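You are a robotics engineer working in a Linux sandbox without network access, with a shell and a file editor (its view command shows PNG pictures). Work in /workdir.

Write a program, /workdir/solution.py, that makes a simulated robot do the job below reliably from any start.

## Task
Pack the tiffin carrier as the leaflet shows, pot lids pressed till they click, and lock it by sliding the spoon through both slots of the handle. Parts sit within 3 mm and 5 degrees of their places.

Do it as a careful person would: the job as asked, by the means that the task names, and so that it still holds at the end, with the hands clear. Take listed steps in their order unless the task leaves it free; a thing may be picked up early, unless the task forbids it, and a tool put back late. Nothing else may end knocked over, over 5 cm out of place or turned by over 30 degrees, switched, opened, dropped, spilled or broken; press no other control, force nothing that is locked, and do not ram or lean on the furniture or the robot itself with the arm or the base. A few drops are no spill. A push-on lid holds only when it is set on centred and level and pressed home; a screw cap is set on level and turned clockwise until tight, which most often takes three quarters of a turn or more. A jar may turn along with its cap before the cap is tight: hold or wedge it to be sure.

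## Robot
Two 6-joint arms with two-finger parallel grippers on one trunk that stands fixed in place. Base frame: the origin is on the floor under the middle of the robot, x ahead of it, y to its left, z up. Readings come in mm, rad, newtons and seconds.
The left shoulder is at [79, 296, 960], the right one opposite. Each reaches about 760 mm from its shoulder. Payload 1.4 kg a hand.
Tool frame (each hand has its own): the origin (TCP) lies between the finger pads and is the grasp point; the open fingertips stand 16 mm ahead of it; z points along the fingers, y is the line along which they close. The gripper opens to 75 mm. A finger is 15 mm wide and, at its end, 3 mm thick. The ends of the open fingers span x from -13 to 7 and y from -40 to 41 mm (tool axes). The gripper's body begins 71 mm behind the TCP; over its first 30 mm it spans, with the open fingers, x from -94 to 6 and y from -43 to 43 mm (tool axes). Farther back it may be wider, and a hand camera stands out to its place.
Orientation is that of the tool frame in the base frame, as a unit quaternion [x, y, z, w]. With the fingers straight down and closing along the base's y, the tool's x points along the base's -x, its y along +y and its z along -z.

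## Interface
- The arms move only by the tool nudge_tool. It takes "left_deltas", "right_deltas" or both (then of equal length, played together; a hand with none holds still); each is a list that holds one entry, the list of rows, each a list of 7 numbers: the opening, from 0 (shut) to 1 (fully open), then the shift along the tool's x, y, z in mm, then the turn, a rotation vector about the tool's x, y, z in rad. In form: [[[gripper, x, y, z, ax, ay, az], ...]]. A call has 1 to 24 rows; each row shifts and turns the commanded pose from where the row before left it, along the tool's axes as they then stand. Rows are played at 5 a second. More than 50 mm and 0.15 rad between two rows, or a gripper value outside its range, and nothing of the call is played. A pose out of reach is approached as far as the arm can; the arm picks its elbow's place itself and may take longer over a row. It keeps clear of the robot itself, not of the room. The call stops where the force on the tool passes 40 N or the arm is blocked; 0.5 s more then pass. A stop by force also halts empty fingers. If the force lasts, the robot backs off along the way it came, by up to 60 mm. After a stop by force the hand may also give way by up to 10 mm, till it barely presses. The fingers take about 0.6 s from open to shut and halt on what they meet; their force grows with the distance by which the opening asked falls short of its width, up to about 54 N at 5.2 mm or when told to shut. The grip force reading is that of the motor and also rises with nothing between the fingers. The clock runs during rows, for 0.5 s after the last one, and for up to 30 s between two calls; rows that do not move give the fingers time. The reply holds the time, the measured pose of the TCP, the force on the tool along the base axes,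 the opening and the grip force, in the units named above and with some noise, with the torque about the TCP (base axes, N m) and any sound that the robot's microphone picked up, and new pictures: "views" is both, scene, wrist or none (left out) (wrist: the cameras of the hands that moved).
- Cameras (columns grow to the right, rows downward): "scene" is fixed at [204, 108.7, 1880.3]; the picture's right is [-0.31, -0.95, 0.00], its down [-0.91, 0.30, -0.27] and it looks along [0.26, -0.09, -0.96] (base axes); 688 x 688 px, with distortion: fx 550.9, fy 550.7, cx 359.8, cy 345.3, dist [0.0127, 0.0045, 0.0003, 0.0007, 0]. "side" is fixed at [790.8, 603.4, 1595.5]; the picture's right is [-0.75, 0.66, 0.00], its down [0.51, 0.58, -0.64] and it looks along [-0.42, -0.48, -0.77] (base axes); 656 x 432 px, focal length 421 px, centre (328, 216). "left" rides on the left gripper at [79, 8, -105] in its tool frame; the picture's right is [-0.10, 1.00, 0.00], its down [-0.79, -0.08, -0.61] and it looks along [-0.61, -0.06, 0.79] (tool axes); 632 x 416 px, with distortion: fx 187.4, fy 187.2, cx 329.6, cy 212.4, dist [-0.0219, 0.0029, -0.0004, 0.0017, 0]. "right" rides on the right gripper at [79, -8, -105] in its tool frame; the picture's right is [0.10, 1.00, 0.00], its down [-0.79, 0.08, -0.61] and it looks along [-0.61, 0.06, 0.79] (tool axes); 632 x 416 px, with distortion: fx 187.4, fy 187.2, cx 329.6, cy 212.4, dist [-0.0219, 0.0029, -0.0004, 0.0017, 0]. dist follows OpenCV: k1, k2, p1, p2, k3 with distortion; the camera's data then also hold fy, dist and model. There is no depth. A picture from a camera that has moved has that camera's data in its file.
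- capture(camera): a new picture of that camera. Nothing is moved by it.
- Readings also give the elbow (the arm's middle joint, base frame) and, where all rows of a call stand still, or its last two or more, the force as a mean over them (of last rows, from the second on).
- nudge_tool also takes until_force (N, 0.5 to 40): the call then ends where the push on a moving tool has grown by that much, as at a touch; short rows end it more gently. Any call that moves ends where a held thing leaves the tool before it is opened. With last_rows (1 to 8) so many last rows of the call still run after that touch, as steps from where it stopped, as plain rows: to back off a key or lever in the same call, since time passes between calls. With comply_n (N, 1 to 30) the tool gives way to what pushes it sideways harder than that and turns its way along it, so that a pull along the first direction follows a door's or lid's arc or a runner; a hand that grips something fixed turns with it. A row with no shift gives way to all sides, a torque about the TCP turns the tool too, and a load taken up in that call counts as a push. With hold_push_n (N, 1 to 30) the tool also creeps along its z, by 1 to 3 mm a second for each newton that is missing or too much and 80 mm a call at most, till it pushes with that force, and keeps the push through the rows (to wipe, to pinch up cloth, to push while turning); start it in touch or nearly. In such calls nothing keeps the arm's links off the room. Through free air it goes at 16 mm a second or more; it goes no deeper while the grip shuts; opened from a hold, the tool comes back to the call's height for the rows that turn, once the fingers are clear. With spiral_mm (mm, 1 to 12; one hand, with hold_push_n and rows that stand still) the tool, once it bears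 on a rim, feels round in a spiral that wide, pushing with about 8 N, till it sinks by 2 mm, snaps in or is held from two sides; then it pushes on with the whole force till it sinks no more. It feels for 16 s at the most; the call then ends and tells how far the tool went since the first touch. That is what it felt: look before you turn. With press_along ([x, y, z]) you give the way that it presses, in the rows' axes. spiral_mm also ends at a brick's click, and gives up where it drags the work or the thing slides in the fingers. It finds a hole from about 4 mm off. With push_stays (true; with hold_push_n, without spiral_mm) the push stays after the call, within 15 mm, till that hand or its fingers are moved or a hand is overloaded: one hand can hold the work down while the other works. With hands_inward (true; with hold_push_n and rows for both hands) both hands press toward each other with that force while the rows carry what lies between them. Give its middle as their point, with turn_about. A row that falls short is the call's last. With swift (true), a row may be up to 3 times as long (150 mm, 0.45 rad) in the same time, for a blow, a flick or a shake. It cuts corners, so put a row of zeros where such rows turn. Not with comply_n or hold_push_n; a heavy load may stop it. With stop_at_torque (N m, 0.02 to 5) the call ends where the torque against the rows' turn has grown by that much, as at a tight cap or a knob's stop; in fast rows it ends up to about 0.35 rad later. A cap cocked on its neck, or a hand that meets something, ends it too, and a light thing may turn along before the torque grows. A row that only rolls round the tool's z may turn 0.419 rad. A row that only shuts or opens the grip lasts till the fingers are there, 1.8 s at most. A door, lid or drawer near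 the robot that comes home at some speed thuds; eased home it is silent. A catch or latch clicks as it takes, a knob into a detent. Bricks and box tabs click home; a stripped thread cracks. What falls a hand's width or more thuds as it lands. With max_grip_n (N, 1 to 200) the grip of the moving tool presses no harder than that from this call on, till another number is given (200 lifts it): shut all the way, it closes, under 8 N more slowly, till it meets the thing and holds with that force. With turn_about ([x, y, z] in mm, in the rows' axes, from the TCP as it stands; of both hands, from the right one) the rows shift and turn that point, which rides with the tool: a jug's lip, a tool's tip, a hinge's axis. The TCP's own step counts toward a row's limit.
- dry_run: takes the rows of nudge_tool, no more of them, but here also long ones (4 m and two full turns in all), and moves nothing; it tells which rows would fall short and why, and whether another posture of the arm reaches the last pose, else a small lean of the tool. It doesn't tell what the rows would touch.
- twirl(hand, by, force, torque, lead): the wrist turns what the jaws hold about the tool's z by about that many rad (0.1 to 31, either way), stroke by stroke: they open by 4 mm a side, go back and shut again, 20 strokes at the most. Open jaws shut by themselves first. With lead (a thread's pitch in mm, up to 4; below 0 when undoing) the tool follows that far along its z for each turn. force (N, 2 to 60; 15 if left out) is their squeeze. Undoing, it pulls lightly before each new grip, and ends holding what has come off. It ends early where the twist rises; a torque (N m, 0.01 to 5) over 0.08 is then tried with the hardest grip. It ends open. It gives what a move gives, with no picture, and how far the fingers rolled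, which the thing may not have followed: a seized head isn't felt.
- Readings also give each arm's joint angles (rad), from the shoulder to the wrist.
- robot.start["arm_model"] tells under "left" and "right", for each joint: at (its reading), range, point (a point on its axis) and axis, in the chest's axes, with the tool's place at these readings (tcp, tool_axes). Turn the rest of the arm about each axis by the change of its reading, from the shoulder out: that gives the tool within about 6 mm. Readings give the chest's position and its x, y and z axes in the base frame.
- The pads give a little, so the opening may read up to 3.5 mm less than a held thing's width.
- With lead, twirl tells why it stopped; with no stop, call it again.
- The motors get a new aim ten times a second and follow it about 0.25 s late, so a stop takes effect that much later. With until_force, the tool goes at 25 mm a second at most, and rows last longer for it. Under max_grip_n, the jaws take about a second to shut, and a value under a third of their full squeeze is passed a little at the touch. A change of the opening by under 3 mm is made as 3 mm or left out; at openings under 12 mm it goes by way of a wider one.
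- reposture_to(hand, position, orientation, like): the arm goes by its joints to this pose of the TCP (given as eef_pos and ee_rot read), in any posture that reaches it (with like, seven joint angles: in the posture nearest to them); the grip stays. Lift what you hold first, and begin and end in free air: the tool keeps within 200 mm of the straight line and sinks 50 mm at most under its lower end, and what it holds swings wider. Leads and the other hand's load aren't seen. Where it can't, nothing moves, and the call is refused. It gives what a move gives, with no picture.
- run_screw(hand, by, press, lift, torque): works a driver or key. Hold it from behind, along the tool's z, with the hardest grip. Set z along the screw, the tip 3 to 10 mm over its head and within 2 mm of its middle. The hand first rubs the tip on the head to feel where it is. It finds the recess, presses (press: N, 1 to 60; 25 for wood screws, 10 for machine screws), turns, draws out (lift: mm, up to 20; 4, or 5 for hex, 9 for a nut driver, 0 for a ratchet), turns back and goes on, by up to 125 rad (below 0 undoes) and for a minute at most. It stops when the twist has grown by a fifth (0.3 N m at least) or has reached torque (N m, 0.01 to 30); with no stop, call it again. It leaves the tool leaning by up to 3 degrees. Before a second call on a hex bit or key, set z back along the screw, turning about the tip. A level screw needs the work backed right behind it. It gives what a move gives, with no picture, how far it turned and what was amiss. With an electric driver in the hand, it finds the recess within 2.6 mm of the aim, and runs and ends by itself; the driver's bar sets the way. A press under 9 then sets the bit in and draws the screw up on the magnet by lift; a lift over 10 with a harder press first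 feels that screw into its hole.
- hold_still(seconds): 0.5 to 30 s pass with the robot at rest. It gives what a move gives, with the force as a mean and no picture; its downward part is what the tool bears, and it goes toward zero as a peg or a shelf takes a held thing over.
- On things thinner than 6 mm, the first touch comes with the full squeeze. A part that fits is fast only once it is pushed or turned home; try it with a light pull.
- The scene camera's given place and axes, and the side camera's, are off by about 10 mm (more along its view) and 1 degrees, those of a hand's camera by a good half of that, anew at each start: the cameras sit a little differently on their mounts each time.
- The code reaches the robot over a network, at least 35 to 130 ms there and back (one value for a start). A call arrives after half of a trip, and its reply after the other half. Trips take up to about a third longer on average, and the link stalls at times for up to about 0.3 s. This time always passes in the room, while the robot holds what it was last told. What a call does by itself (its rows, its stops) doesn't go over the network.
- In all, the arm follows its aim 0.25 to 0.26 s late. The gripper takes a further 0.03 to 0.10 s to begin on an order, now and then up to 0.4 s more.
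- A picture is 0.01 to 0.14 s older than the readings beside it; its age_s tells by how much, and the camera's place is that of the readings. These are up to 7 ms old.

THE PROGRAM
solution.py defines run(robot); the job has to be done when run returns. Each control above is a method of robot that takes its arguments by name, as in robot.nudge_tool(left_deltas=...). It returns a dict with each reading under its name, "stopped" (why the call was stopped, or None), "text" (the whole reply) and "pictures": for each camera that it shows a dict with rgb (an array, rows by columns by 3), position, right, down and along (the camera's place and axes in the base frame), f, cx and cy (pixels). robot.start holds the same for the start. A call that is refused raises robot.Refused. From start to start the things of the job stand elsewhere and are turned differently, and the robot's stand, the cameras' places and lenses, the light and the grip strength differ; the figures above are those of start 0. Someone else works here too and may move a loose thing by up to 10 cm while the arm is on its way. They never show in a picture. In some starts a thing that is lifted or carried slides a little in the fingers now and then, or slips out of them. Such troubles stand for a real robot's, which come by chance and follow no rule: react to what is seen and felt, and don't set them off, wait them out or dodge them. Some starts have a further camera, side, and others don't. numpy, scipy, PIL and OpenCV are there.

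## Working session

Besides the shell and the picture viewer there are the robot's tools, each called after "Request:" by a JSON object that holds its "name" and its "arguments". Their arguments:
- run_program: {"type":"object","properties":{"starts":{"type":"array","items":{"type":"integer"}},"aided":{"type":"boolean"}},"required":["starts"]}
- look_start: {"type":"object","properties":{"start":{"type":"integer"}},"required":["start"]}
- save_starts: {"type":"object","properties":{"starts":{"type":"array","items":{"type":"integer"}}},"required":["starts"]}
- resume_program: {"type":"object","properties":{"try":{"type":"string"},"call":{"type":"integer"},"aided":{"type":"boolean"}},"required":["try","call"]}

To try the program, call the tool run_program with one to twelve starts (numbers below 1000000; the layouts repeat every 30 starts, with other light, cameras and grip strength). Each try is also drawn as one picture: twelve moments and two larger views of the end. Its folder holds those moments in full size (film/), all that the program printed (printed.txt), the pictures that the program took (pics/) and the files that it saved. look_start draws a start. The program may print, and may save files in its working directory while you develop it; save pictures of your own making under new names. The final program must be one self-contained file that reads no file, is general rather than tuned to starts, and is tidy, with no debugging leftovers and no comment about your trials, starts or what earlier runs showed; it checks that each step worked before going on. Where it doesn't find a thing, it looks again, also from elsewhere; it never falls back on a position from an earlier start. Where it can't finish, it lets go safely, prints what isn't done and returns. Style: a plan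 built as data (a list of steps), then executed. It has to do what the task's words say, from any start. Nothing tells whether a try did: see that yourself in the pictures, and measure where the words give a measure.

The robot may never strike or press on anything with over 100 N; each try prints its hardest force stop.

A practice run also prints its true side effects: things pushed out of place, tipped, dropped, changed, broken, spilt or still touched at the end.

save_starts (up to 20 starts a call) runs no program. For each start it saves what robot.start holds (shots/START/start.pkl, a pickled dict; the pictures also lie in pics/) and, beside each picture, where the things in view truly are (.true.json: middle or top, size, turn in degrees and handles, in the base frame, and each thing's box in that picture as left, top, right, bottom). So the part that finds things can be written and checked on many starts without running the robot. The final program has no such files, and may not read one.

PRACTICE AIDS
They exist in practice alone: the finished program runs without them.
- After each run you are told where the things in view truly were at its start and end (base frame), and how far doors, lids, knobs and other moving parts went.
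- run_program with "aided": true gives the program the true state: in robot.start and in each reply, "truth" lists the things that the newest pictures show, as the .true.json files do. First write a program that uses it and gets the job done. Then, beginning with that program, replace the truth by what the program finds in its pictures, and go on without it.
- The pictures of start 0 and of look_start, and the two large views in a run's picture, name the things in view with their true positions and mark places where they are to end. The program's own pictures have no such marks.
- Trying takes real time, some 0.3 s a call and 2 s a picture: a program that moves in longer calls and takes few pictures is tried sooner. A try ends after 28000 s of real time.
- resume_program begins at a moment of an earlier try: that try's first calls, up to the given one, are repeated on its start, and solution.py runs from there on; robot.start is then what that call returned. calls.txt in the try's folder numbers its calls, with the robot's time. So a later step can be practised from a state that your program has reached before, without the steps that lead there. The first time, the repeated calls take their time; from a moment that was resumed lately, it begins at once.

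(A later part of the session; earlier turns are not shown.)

```bash
cd /workdir; grep -h "^R[0-9]" runs/035*/log.txt | cut -c1-260; sed -n '/^def roll_shape/,/^def /p' src/s2*.py; for r in runs/029* runs/030* runs/034*; do awk -v r=$(basename $r) '/^STEP/{n=$3} n=="roll" && /^ WAY/{w=$5" d"$7" "$(NF-11)" "$(NF-10)" "$(NF-9)" put "$(NF-6)" "$(NF-5)" "$(NF-4); t=""} n=="roll" && / c[0-9]+ .*T\[/{match($0,/t[0-9]+\]/); t=t" "substr($0,RSTART,RLENGTH-1)} n=="roll" && /TRUE/{print r, w, "|", t, "|", $3,$4,$5,$6,$7,$8,$9}' $r/log.txt; done | cut -c1-200
```

```text
R45/-10: 19.6/2.3S 18.4/3.8; 19.9/0.1 18.9/0.1 18.9/0.1 18.9/0.0; BROKEN
R35/0: 19.2/2.3; 19.6/1.9; 19.0/2.3; 19.4/1.7; 18.9/3.0; 20.1/0.7 19.4/1.9; 19.7/1.3S 19.0/2.1; 19.6/1.7; 19.7/1.1S 20.1/1.0; 20.2/0.5 18.7/2.5; 19.0/2.7; 19.6/1.6; 19.0/2.4;
R40/-5: 20.2/1.4; 19.6/2.6S 19.2/2.6; 19.6/2.2; 19.9/2.3; 19.4/2.3; 19.6/1.6S 19.0/2.8; 18.9/3.4; 19.4/1.5S 19.9/1.2; 19.4/2.3; 18.9/2.5; 20.1/1.2; 18.9/3.3; 19.4/1.8;
R45/-10: 20.2/1.5; 18.0/4.3; 19.5/2.2S 20.0/3.0; 20.2/1.4; 19.8/0.0S 19.8/0.1 18.8/0.0 20.0/0.1; BROKEN
R35/0: 19.2/2.2; 18.8/2.2; 20.0/0.2 19.2/1.8; 19.0/2.2; 20.0/1.2; 19.5/1.4; 19.0/2.8; 19.2/1.8; 19.5/2.3; 19.8/1.2; 19.0/2.2; 18.8/2.9; 20.0/1.3;
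R40/-5: 19.5/2.4; 19.0/3.1; 18.8/3.5; 19.2/2.8; 18.0/4.0; 18.0/4.8; 19.5/2.0S 19.0/2.5; 19.5/0.1 19.8/0.1 18.8/0.0 18.8/0.1; BROKEN
R45/-10: 19.6/0.1S 18.8/0.1 18.8/0.0 19.6/0.0; BROKEN
R35/0: 19.0/2.0; 18.8/2.8; 20.2/1.2; 18.8/3.1; 19.9/0.5 19.3/2.0; 18.8/2.8; 19.9/1.0; 19.3/1.7; 18.8/2.9; 17.4/6.3S 18.8/2.8; 19.3/2.5; 18.8/2.6; 20.2/1.0;
R40/-5: 19.6/2.6; 19.3/2.7; 18.2/4.8; 13.7/21.8 19.6/0.1 18.5/0.1 19.6/0.1; BROKEN
R45/-10: 19.8/2.4S 19.2/2.2; 18.2/4.6S 19.5/2.3S 18.2/3.8; 19.8/2.0S 20.0/1.9; 20.3/1.2; 19.8/2.5S 20.0/0.0 20.0/0.1 20.0/0.1; BROKEN
R35/0: 17.2/6.4S 18.7/2.8; 20.0/1.3; 19.2/2.3; 18.7/2.7; 19.0/2.7; 18.7/3.2; 20.0/1.5; 19.5/2.1; 18.7/2.4; 19.2/2.1; 19.5/1.5; 19.8/1.4; 20.0/0.9;
R40/-5: 19.5/2.0; 19.0/2.3; 20.0/2.3; 18.7/3.3; 19.2/3.3; 19.0/3.3; 19.5/2.6; 19.0/3.3; 19.5/2.2; 20.0/2.2; 19.5/2.9; 19.0/2.8; 20.3/1.4;
R45/-10: 20.1/0.1S 20.1/0.0 18.9/0.1 18.9/0.0; BROKEN
R35/0: 19.5/2.4; 18.9/2.8; 19.2/1.6; 18.9/2.8; 19.2/2.0; 18.9/3.1; 20.1/0.9; 20.1/1.1; 18.9/3.1; 19.2/2.0; 18.9/3.2; 19.2/1.9; 18.9/2.7;
R40/-5: 19.2/3.1; 19.2/2.9; 19.5/2.6; 19.2/2.6; 13.5/10.1S 18.6/0.1 18.6/0.1 18.6/0.1; BROKEN
R45/-10: 19.4/2.3S 19.1/3.1; 19.8/0.0S 19.8/0.1 18.7/0.0 18.7/0.2; BROKEN
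R35/0: 19.1/1.7; 18.7/3.1; 19.1/2.8; 18.7/2.2; 19.1/1.8; 18.7/2.9; 20.2/2.2; 19.4/2.7; 18.7/2.7; 19.4/2.2S 19.1/2.4; 19.4/1.9; 18.7/2.8; 19.4/2.0;
R40/-5: 19.8/2.4S 20.2/1.3; 19.4/2.1; 19.1/2.2; 19.4/2.1; 19.1/3.0; 19.8/2.9S 19.8/1.6; 19.4/2.6; 19.1/3.0; 19.4/2.1; 19.8/1.3S 19.4/2.7; 18.7/2.8; 19.4/2.7; 19.8/2.1;
def roll_shape(width=1.0):
    """A roll, squashed to a part of its width."""
    shape = Shape(9, headings(10, 180), HALF_TURNS, shown=(1, 1, 1, 1, 0, 1), slack=0.15)
    shape.rod((0, -32, 10.3), (0, 32, 10.3), 10.35)
    for side, (y, radius) in product((-1, 1), ((34.3, 10.25), (36.6, 5.45))):
        shape.circle(shift(0, side * y, 10.3) @ ALONG_Y, radius)
    shape.tube(0, 10.3 * width - 1, -32.8, 32.8, shift(z=10.3) @ ALONG_Y, padding=1)
    shape.paint("white", [(0, y, 20.8) for y in range(-28, 29, 7)], ring(1, 10.3) * [19, 50, 1])
    shape.scale[0], shape.gripped = width, roll_shape(0.92) if width == 1 else shape
    return shape


def lid_shape():
029_start55 9.0 d8 pick h-90 p40 put h73 p41 r-11 |  t5 t6 t6 t6 t5 t5 | [33.9 1.4 36.0] yaw -1 tilt 1
029_start55 8.1 d8 pick h-90 p30 put h73 p31 r-10 |  t3 t5 t5 t4 t4 t4 | [-0.6 1.9 36.0] yaw 0 tilt 1
029_start55 9.8 d8 h-90 p40 r10 put p41 r10 grip |  t4 t4 t5 t4 t4 | [-32.3 0.1 36.0] yaw -1 tilt 1
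029_start63 21.3 d8 pick h-90 p40 put h79 p39 r-21 |  t1 t0 t0 t0 t0 t0 | [32.0 -1.4 37.0] yaw 0 tilt 1
029_start63 14.8 d8 pick h-90 p40 put h79 p40 r-10 |  t5 t5 t5 t5 | [-0.4 -3.1 37.0] yaw 1 tilt 1
029_start63 68.0 d16 pick h91 p30 put h79 p30 r-10 |  t7 t8 t7 t7 t7 t8 t8 t8 t8 | [-31.4 -1.6 36.0] yaw 1 tilt 1
029_start65 7.9 d8 pick h-90 p30 put h78 p30 r-11 |  t2 t3 t3 t2 t2 t2 t2 | [33.7 -0.6 36.0] yaw 3 tilt 1
029_start65 7.6 d8 pick h-90 p40 put h78 p40 r-0 |  t0 t0 t0 t1 t1 t1 t1 t1 t0 t1 t1 t0 t0 t1 t1 | [1.4 -1.8 36.0] yaw -1 tilt 1
029_start65 8.9 d8 h-90 p40 r10 put p40 r10 grip |  t4 t3 t3 t3 t3 t3 | [-32.2 -2.2 36.0] yaw 0 tilt 1
029_start68 17.1 d8 h-90 p20 r-20 put p19 r-20 grip |  t0 t1 t1 t1 t1 t1 t1 | [34.4 -0.1 36.0] yaw 1 tilt 1
029_start68 14.4 d8 pick h90 p20 put h117 p19 r-20 |  t0 t2 t1 t1 t1 t1 | [0.0 0.0 36.0] yaw 1 tilt 1
029_start68 22.3 d16 h-90 p-0 r10 put p1 r10 grip |  t3 t4 t4 t4 t3 t4 t4 | [-31.7 1.6 36.0] yaw 0 tilt 1
029_start73 9.2 d8 pick h-90 p40 put h72 p41 r-10 |  t2 t3 t2 t2 t2 t2 | [35.4 -0.2 36.0] yaw -2 tilt 1
029_start73 8.1 d8 pick h-91 p30 put h72 p31 r-10 |  t2 t2 t2 t2 t2 t2 | [-0.0 0.0 36.0] yaw -1 tilt 1
029_start73 9.7 d8 h-90 p40 r10 put p41 r10 grip |  t5 t5 t5 t5 t5 | [-34.2 -0.4 36.0] yaw -1 tilt 1
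029_start78 7.5 d8 h-89 p20 r-10 put p19 r-10 grip |  t3 t4 t4 t4 t3 t3 | [31.4 0.3 36.0] yaw -1 tilt 1
029_start78 6.9 d8 h-89 p20 r0 put p19 r0 grip |  t0 t0 t1 t1 t1 t1 t1 | [31.4 0.3 36.0] yaw -1 tilt 1
029_start78 7.5 d8 h-89 p20 r10 put p19 r10 grip |  t1 t1 t2 t1 t1 | [0.4 -0.9 36.0] yaw -1 tilt 1
029_start82 10.1 d8 pick h-90 p40 put h88 p40 r-10 |  t0 t0 t1 t0 t1 | [33.0 0.6 36.0] yaw 0 tilt 0
029_start82 8.7 d8 pick h-90 p30 put h88 p30 r-10 |  t4 t4 t4 t4 | [-2.0 1.0 36.0] yaw -1 tilt 0
029_start82 13.5 d8 h-90 p40 r10 put p40 r10 grip |  t4 t4 t4 t5 t4 t4 | [-33.0 0.4 36.0] yaw 0 tilt 0
029_start89 11.8 d8 pick h-90 p40 put h75 p39 r-11 |  t8 t9 t8 t8 t9 t9 | [33.9 1.4 36.0] yaw 0 tilt 1
029_start89 8.9 d8 pick h-90 p40 put h75 p40 r-10 |  t8 t9 t9 t9 t9 | [0.4 2.2 36.0] yaw 0 tilt 1
029_start89 14.3 d16 pick h-90 p40 put h74 p40 r-1 |  t0 t1 t1 t1 t1 t1 | [-33.8 1.8 36.0] yaw 1 tilt 1
030_start103 7.9 d8 pick h-89 p35 put h68 p35 r-11 |  t6 t7 t7 t7 t7 t7 t7 | [34.5 0.5 38.0] yaw 7 tilt 34
030_start103 5.9 d8 pick h-89 p35 put h68 p34 r-0 |  t0 t1 t1 t0 t1 t1 t1 | [-0.5 -1.3 36.0] yaw 1 tilt 1
030_start103 8.6 d8 h-89 p35 r10 put p35 r9 grip |  t5 t4 t5 t5 t4 t4 t5 | [-36.4 -1.3 36.0] yaw 1 tilt 1
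030_start63 20.2 d8 pick h-90 p40 put h75 p40 r-21 |  t0 t1 t1 t1 t1 | [34.9 1.7 37.0] yaw 0 tilt 1
030_start63 11.3 d8 pick h-89 p40 put h75 p40 r-11 |  t5 t6 t6 t6 t6 t6 | [-1.5 1.6 36.0] yaw 1 tilt 1
030_start63 17.5 d16 pick h-89 p45 put h75 p45 r-1 |  t0 t1 t1 t1 t1 | [-34.2 -0.4 36.0] yaw 1 tilt 1
030_start90 9.5 d8 pick h90 p40 put h75 p40 r-11 |  t4 t6 t6 t6 t6 t6 t6 t6 t6 t7 t6 t6 t6 | [30.8 1.5 38.0] yaw 2 tilt 2
030_start90 7.5 d8 pick h90 p40 put h75 p41 r-1 |  t0 t0 t1 t2 t2 t1 t1 t1 t2 t2 | [-0.6 1.9 37.0] yaw 1 tilt 2
030_start90 9.6 d8 h90 p40 r10 put p41 r9 grip |  t4 t3 t3 t4 t4 t4 t4 | [-35.2 -0.7 36.0] yaw 2 tilt 2
030_start92 7.4 d8 pick h-90 p30 put h98 p31 r-10 |  t1 t2 t2 t2 t2 t2 t2 t2 t2 t2 t2 t2 | [32.5 1.5 36.0] yaw 0 tilt 1
030_start92 6.6 d8 pick h-90 p15 put h98 p16 r-10 |  t1 t2 t1 t1 t1 | [-1.3 -1.8 36.0] yaw 0 tilt 1
030_start92 10.0 d8 pick h-91 p30 put h98 p31 r0 |  | [-1.3 -1.8 36.0] yaw 0 tilt 1
030_start93 11.1 d8 pick h-90 p40 put h76 p40 r-11 |  | [-14.8 -383.0 -73.0] yaw 14 tilt 0
030_start93 16.4 d16 pick h-90 p45 put h76 p45 r-1 |  t0 t2 t2 t2 t2 t1 t1 | [-36.1 0.3 36.0] yaw 0 tilt 1
030_start95 7.0 d8 pick h-90 p30 put h72 p29 r-10 |  t2 t2 t2 t2 t2 t2 t2 | [33.2 0.2 36.0] yaw -2 tilt 1
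030_start95 5.3 d8 pick h-90 p30 put h72 p29 r0 |  t0 t1 t1 t1 t0 | [1.5 -1.6 36.0] yaw -2 tilt 1
030_start95 7.5 d8 h-90 p30 r10 put p29 r10 grip |  t4 t4 t5 t5 t5 t5 | [-33.8 1.8 36.0] yaw -2 tilt 1
030_start98 8.4 d8 pick h-90 p40 put h74 p39 r-11 |  t0 t2 t2 t2 t2 t1 t1 t1 t1 | [32.0 0.9 36.0] yaw 0 tilt 1
030_start98 5.5 d8 pick h78 p35 put h74 p34 r-1 |  t0 t1 t1 t1 t1 | [1.0 0.3 36.0] yaw 0 tilt 1
030_start98 8.1 d8 h-90 p35 r10 put p35 r9 grip |  t2 t1 t2 t2 t1 t1 | [-32.8 2.0 36.0] yaw 0 tilt 1
034_start120 13.7 d8 pick h90 p40 put h74 p40 r-11 |  t9 t10 t9 t10 t10 t9 t10 t10 t10 | [36.7 -1.6 36.0] yaw 2 tilt 1
034_start120 7.9 d8 pick h90 p40 put h75 p40 r-1 |  t0 t1 t0 t0 t0 t2 t1 | [-0.3 1.0 36.0] yaw 0 tilt 1
034_start120 9.7 d16 pick h90 p35 put h75 p36 r-1 |  t0 t1 t1 t1 t1 t1 t1 t1 t2 t1 t2 t1 | [-33.7 -1.8 36.0] yaw 0 tilt 1
034_start121 11.3 d12 pick h-90 p40 put h67 p40 r-6 |  t0 t2 t1 t1 t1 | [30.9 -1.0 37.0] yaw 0 tilt 1
034_start121 5.6 d8 pick h-90 p35 put h67 p35 r-1 |  t0 t1 t0 t1 t1 t1 | [0.4 -0.9 36.0] yaw -1 tilt 1
034_start121 7.9 d12 pick h-90 p30 put h67 p30 r-1 |  t0 t1 t1 t1 t1 t1 t1 t1 t1 t1 t1 | [-33.6 -0.1 36.0] yaw 0 tilt 1
034_start122 8.2 d8 pick h-90 p30 put h90 p31 r-5 |  t0 t1 t1 t1 t1 | [32.0 -2.0 36.0] yaw 1 tilt 1
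034_start122 4.4 d8 pick h-90 p30 put h90 p31 r0 |  t0 t1 t1 t1 t2 t2 | [-1.0 0.0 36.0] yaw 0 tilt 1
034_start122 6.0 d8 pick h-90 p15 put h90 p16 r0 |  t0 t1 t1 t1 t2 | [-35.0 -1.0 36.0] yaw 0 tilt 1
034_start123 19.3 d8 pick h-90 p45 put h73 p45 r-11 |  t4 t6 t6 t6 t5 | [34.8 -1.5 37.0] yaw -2 tilt 1
034_start123 14.2 d12 pick h-90 p40 put h73 p40 r-11 |  | [34.8 -1.5 37.0] yaw -2 tilt 1
034_start123 12.1 d16 pick h-90 p40 put h73 p40 r-1 |  t0 t1 t1 t1 t1 t1 t1 t1 | [-33.2 -0.2 36.0] yaw -1 tilt 1
034_start133 11.3 d12 pick h-91 p40 put h68 p39 r-5 |  t1 t0 t1 t1 t1 | [35.1 0.6 36.0] yaw 0 tilt 1
034_start133 5.6 d8 pick h-91 p40 put h68 p39 r0 |  t0 t1 t1 t1 t1 t1 | [0.9 0.4 36.0] yaw 0 tilt 1
034_start133 7.4 d12 pick h-92 p30 put h68 p29 r0 |  t0 t1 t1 t1 t1 | [-33.8 -1.2 36.0] yaw 1 tilt 1
034_start142 8.3 d16 pick h-90 p35 put h76 p34 r-1 |  t0 t1 t1 t1 t1 t1 | [33.7 0.0 36.0] yaw -1 tilt 1
034_start142 4.3 d8 h-91 p30 r-0 put p29 r-0 grip |  t0 t1 t1 t1 | [0.2 -1.0 36.0] yaw -1 tilt 1
034_start142 6.4 d12 pick h-91 p25 put h77 p25 r-0 |  t0 t1 t1 t1 t1 | [-34.5 -1.2 36.0] yaw -1 tilt 1
034_start145 12.2 d8 pick h-89 p40 put h75 p40 r-9 |  t0 t0 t1 t1 t0 | [31.0 0.0 36.0] yaw -1 tilt 1
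034_start145 6.7 d8 pick h-89 p40 put h75 p40 r1 |  t0 t0 t1 t1 t1 t1 t1 | [0.0 0.0 36.0] yaw -1 tilt 1
034_start145 8.4 d16 pick h-89 p35 put h75 p35 r1 |  t0 t0 t1 t0 t0 t0 t0 t1 t1 t1 t1 | [-33.9 -0.8 36.0] yaw -1 tilt 1
```

```bash
cd /workdir; python3 lg.py 035_start92 22 22 | cut -c1-230 | head -50; python3 lg.py 035_start120 22 22 | cut -c1-230 | head -60
```

```text
STEP 22 spoon call 142
c143 r20 [143.2 -503.4 1010.1] lag [-1.7 0.6 -0.6] 0.4 F [-2 3 -2] g45.6
locate ['spoon'] 1
LOOK 20 c144 scene  | spoon 239 s0.42 d[0.8 -0.9 0 0 0 0.1]
c145 r14 [234.6 -150.4 1008.6] lag [-0.3 -0.1 0.2] 0.3 F [-1 -1 -1] g45.6
LOOK 21 c146 r h[0.3 0.3 -0.3] fg0.58
c147 r14 [143.7 -504.5 1008.8] lag [-3.0 0.6 0.1] 0.2 F [-0 2 -2] g45.6
locate ['spoon'] 2
LOOK 22 c147 scene  | spoon 239 s0.42 d[3.0 1.3 0 0 0 2.9]
c148 r14 [233.9 -154.7 1010.2] lag [-0.6 2.6 -1.0] 0.3 F [-1 -1 -2] g45.6
LOOK 23 c149 r h[0.1 0.2 0] fg0.59
c150 r14 [142.8 -502.9 1007.2] lag [-2.4 0.2 1.4] 0.3 F [0 3 -2] g45.6
locate ['spoon'] 3
LOOK 24 c150 scene  | spoon 239 s0.41 d[8.9 -0.1 0 0 0 -0.1]
c151 r14 [233.4 -150.6 1008.5] lag [-0.4 -0.7 0.9] 0.3 F [-2 -1 -2] g45.6
LOOK 25 c152 r h[0.2 0.1 -0.2] fg0.59  | spoon 246 s0.17 d[-0.1 0 0 0 0 0]
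c153 r14 [142.0 -502.9 1011.6] lag [-1.5 -1.3 -2.0] 0.5 F [-0 2 -1] g45.6
locate ['spoon'] 4
LOOK 26 c153 scene  | spoon 240 s0.41 d[8.6 -0.1 0 0 0 -0.1]
c154 r14 [233.7 -154.6 1009.2] lag [-0.5 1.9 -0.7] 0.1 F [-2 -0 -2] g45.6
LOOK 27 c155 r h[-0.1 0.2 0] fg0.59  | spoon 245 s0.21 d[0 -0.1 0 0 0 0]
c156 r14 [141.5 -501.6 1009.3] lag [-0.8 -2.0 -0.9] 0.3 F [0 2 -1] g45.6
locate ['spoon'] 5
LOOK 28 c156 scene  | spoon 240 s0.41 d[8.4 -0.1 0 0 0 -0.1]
c157 r14 [234.1 -152.0 1008.5] lag [-0.6 -0.8 -0.3] 0.2 F [-1 -1 -1] g45.6
LOOK 29 c158 r h[0.1 0 -0.1] fg0.60  | spoon 242 s0.17 d[0.1 0 0 0 0 0]
c159 r14 [142.8 -504.1 1008.8] lag [-1.7 -0.9 -0.4] 0.4 F [-0 2 -3] g45.6
locate ['spoon'] 1
LOOK 30 c160 scene  | spoon 236 s0.43 d[1.1 -0.2 0 0 0 0.6]
c161 r14 [226.9 -152.4 1007.9] lag [2.6 -0.3 0.7] 0.2 F [0 -0 1] g45.6
LOOK 31 c162 r h[0.1 0.3 0] fg0.58  | spoon 242 s0.62 d[0.3 1.1 0 0 0 0.1]
c163 r14 [143.1 -505.0 1010] lag [-1.0 0.1 -0.9] 0.3 F [-1 2 -1] g45.6
WAY spoon right cost 30.1 drop 0 from [291.5 -98.3 761. ] pick h82 p19 r0 put h89 p20 r0 grip [ -0.  -92.1   7.5]
c164 r19 [276.9 -190.7 824.6] lag [1.3 1.3 0.5] 0.3 F [-2 -1 0] g45.6
c165 r1 [276.8 -190.8 824.6] lag [1.4 1.4 0.5] 0.3 F [-1 -1 0] g45.6
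LOOK 32 c166 r h[0.4 -0.2 -0.4] fg0.54  | spoon 261 s0.56 d[0.1 2.7 0 -0.1 0 0.1]
c167 r1 [278.5 -186.5 824.8] lag [1.0 0.4 0.7] 0.4 F [-2 0 -1] g45.6
LOOK 33 c168 r h[0.3 -0.3 -0.4] fg0.54  | spoon 269 s0.58 d[-0.3 0.3 0 0 0 0.1]
c169 r2 [278.8 -187.3 812.6] lag [0.8 1.3 -14.2] 0.9 F [-2 0 6] g45.3  STOP the right arm was stopped: stopped in row 2 (right hand): the force on the tool passed its limit at 45 N (the readings are from after the stop); the comma
stops so far: 1, the hardest at 45 N
!! spoon: the right arm was stopped: stopped in row 2 (right hand): the force on the tool passed its limit at 45 N (the readings are from after the stop); the commanded pose is now the measured one
c170 r1 [278.6 -186.8 825.6] lag [1.1 0.6 0.3] 0.3 F [1 0 -1] g45.6   {'stops so far': '1, the hardest at 45 N'}
WAY spoon right cost 32.1 drop 0 from [291.7 -95.4 761. ] pick h82 p19 r0 put h89 p20 r0 grip [ -0.  -92.1   7.5]
c171 r1 [279.1 -186.5 826.5] lag [0.6 0.6 -0.7] 0.3 F [1 0 -1] g45.6   {'stops so far': '1, the hardest at 45 N'}
c172 r1 [279.1 -186.5 826.5] lag [0.6 0.6 -0.7] 0.3 F [1 -0 -0] g45.6   {'stops so far': '1, the hardest at 45 N'}
LOOK 34 c173 r h[0 0.4 0.1] fg0.53  | spoon 271 s0.55 d[0.1 -0.2 0 0 0 0]
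c174 r2 [278.7 -186.6 812.2] lag [0.9 0.8 -13.9] 0.4 F [0 -0 5] g45.6  STOP the right arm was stopped: stopped in row 2 (right hand): the force on the tool passed its limit at 50 N (the readings are from after the stop); the comma
stops so far: 2, the hardest at 50 N
!! spoon: the right arm was stopped: stopped in row 2 (right hand): the force on the tool passed its limit at 50 N (the readings are from after the stop); the commanded pose is now the measured one
c175 r1 [278.0 -186.6 825.3] lag [1.5 0.6 0] 0.5 F [0 0 -1] g45.6   {'stops so far': '2, the hardest at 50 N'}
STEP 22 spoon call 200
c201 r24 [141.6 -503.7 1009.3] lag [0.4 -0.3 0.6] 0.2 F [-2 2 -2] g46.1
locate ['spoon'] 1
LOOK 26 c202 scene  | spoon 246 s0.52 d[0.3 -0.5 0 0 0 -0.2]
c203 l15 [257.7 79.8 1010.6] lag [2.2 1.1 -0.6] 0.3 F [-1 2 -0] g28.1
LOOK 27 c204 l h[-0.1 1.6 -0.3] fg0.53
c205 l15 [144.3 504.1 1009.1] lag [-1.3 0.8 -0.1] 0.7 F [-1 -1 -1] g28.1
locate ['spoon'] 2
LOOK 28 c205 scene  | spoon 246 s0.48 d[1.9 -0.6 0 0 0 0]
c206 l15 [258.7 85.5 1005.3] lag [2.0 0 3.8] 0.4 F [-1 1 0] g28.1
LOOK 29 c207 l h[-0.1 0.7 0.1] fg0.55
c208 l15 [144.1 505.2 1009.7] lag [-1.4 -0.9 1.3] 0.8 F [-1 -1 -1] g28.1
locate ['spoon'] 3
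LOOK 30 c208 scene  | spoon 246 s0.51 d[3.8 -1.8 0 0 0 -0.2]
c209 l15 [258.2 79.3 1008.6] lag [1.6 1.1 2.1] 0.5 F [-1 1 -2] g28.1
LOOK 31 c210 l h[0 0.2 -0.2] fg0.54
c211 l15 [142.6 503.6 1008.6] lag [-0.4 0.9 2.1] 0.7 F [-1 -1 -2] g28.1
locate ['spoon'] 4
LOOK 32 c211 scene  | spoon 246 s0.51 d[3.7 -1.7 0 0 0 -0.2]
c212 l15 [256.1 80.1 1008.7] lag [4.1 1.2 2.4] 0.5 F [-2 1 -1] g28.1
LOOK 33 c213 l h[0 0.1 -0.1] fg0.52
c214 l15 [143.2 504.7 1010.9] lag [0.5 0.2 0.1] 0.5 F [-1 -2 -1] g28.1
locate ['spoon'] 5
LOOK 34 c214 scene  | spoon 246 s0.51 d[3.6 -1.7 0 0 0 -0.2]
c215 l15 [259.0 78.8 1007.8] lag [2.4 2.3 2.4] 0.3 F [-2 2 -1] g28.1
LOOK 35 c216 l h[-0.1 0.1 0] fg0.55  | spoon 259 s0.14 d[-0.1 0 0 0 0 0]
c217 l15 [147.1 506.2 1011.1] lag [-3.6 -0.8 -0.4] 0.7 F [-0 -2 -2] g28.1
locate ['spoon'] 1
LOOK 36 c218 scene  | spoon 244 s0.49 d[-0.2 -0.1 0 0 0 -0.2]
c219 l15 [259.3 78.2 1008.2] lag [2.4 2.0 1.6] 0.4 F [-2 1 -0] g28.1
LOOK 37 c220 l h[-0.1 -0.1 0] fg0.55  | spoon 254 s0.43 d[0 0.2 0 0 0 0]
c221 l15 [142.2 503.5 1011.6] lag [-0.1 1.7 -1.5] 0.7 F [-1 -2 -1] g28.1
WAY spoon right cost 50.7 drop 0 from [316.8  21.1 761. ] pick h75 p44 r-10 put h95 p45 r-10 grip [ -0.5 -93.9   5.3]
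c222 r24 [282.0 -65.1 823.9] lag [0.7 -1.0 -0.7] 0.3 F [-1 -0 1] g46.1
c223 r1 [281.5 -65.1 822.9] lag [1.2 -1.0 0.3] 0.4 F [-1 -0 0] g46.1
LOOK 38 c224 r h[-0.6 -0.3 -1.0] fg0.51
LOOK 39 c224 r h[-0.7 -0.3 -0.9] fg0.51  | spoon 208 s0.13 d[-0.3 0.7 0 0 0 0]
LOOK 40 c224 r h[-0.7 -0.3 -0.9] fg0.51  | spoon 208 s0.13 d[-0.3 0.7 0 0 0 0]
LOOK 41 c224 r h[-0.2 0 0.1] fg0.51  | spoon 237 s0.25 d[0.1 -15.1 -0.1 0.3 0 0]
LOOK 42 c224 r h[-0.6 -0.1 -0.9] fg0.51
LOOK 43 c224 r h[0 0 0] fg0.51  | spoon 217 s0.16 d[-0.4 0.6 0 0 0 0]
c225 r2 [278.1 -80.7 821.1] lag [0.8 -0.1 1.0] 0.3 F [2 2 -2] g46.1
LOOK 44 c226 r h[-0.3 0.4 0.3] fg0.52  | spoon 203 s0.25 d[0.2 -0.9 -0.2 0.1 0 0]
LOOK 45 c226 r h[-0.3 0.4 0.3] fg0.52  | spoon 206 s0.29 d[0.4 -2.5 -0.2 0.1 0 0.4]
c227 r2 [283.7 -83.4 795.3] lag [-0.2 0.2 -0.3] 0.4 F [0 -0 2] g46.1
c228 r2 [288.0 -81.2 780.3] lag [0.2 -4.5 -13.0] 0.9 F [0 -0 -1] g46.1  STOP the right arm was stopped: stopped in row 2 (right hand): the force on the tool passed its limit at 40 N (the readings are from after the stop); the comm
stops so far: 1, the hardest at 40 N
!! spoon: the right arm was stopped: stopped in row 2 (right hand): the force on the tool passed its limit at 40 N (the readings are from after the stop); the commanded pose is now the measured one
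c229 r4 [278.1 -81.3 820] lag [0.5 0.8 2.1] 0.5 F [-0 -0 -1] g46.1   {'stops so far': '1, the hardest at 40 N'}
WAY spoon right cost 51.4 drop 0 from [312.5   4.7 761. ] pick h75 p44 r-10 put h95 p45 r-10 grip [ -0.5 -93.9   5.3]
c230 r1 [279.2 -83.3 822.3] lag [-0.1 0.6 1.0] 0.6 F [2 1 -1] g46.1   {'stops so far': '1, the hardest at 40 N'}
c231 r1 [278.8 -83.8 821.8] lag [0.3 1.1 1.5] 0.7 F [0 1 -0] g46.1   {'stops so far': '1, the hardest at 40 N'}
LOOK 46 c232 r h[0.1 -0.5 -0.6] fg0.54  | spoon 201 s0.31 d[-0.2 -0.2 0 0 0 0.2]
c233 r3 [282.6 -85.5 795.7] lag [1.2 0.9 0.3] 0.7 F [-0 -0 2] g46.1   {'stops so far': '1, the hardest at 40 N'}
c234 r3 [296.4 -74.8 778.7] lag [-7.1 -10.1 -11.4] 3.5 F [0 -0 8] g45.9   {'stops so far': '1, the hardest at 40 N'}
c235 r2 [297.0 -73.9 780.4] lag [-0.5 -0.3 -0.5] 0.3 F [1 -0 -1] g46.1   {'stops so far': '1, the hardest at 40 N'}
creep -> [-8.9 -12.2 -12.9] [-0.9 4.2 0.9] SHORT
!! spoon: the fingers came down on the spoon
c236 r4 [278.2 -84.1 822.2] lag [0.8 1.2 0.5] 0.5 F [2 1 -1] g46.1   {'stops so far': '1, the hardest at 40 N'}
c237 r24 [143.4 -503.9 1013.8] lag [-1.3 0.4 -4.2] 0.9 F [-0 1 -1] g46.1   {'stops so far': '1, the hardest at 40 N'}
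```

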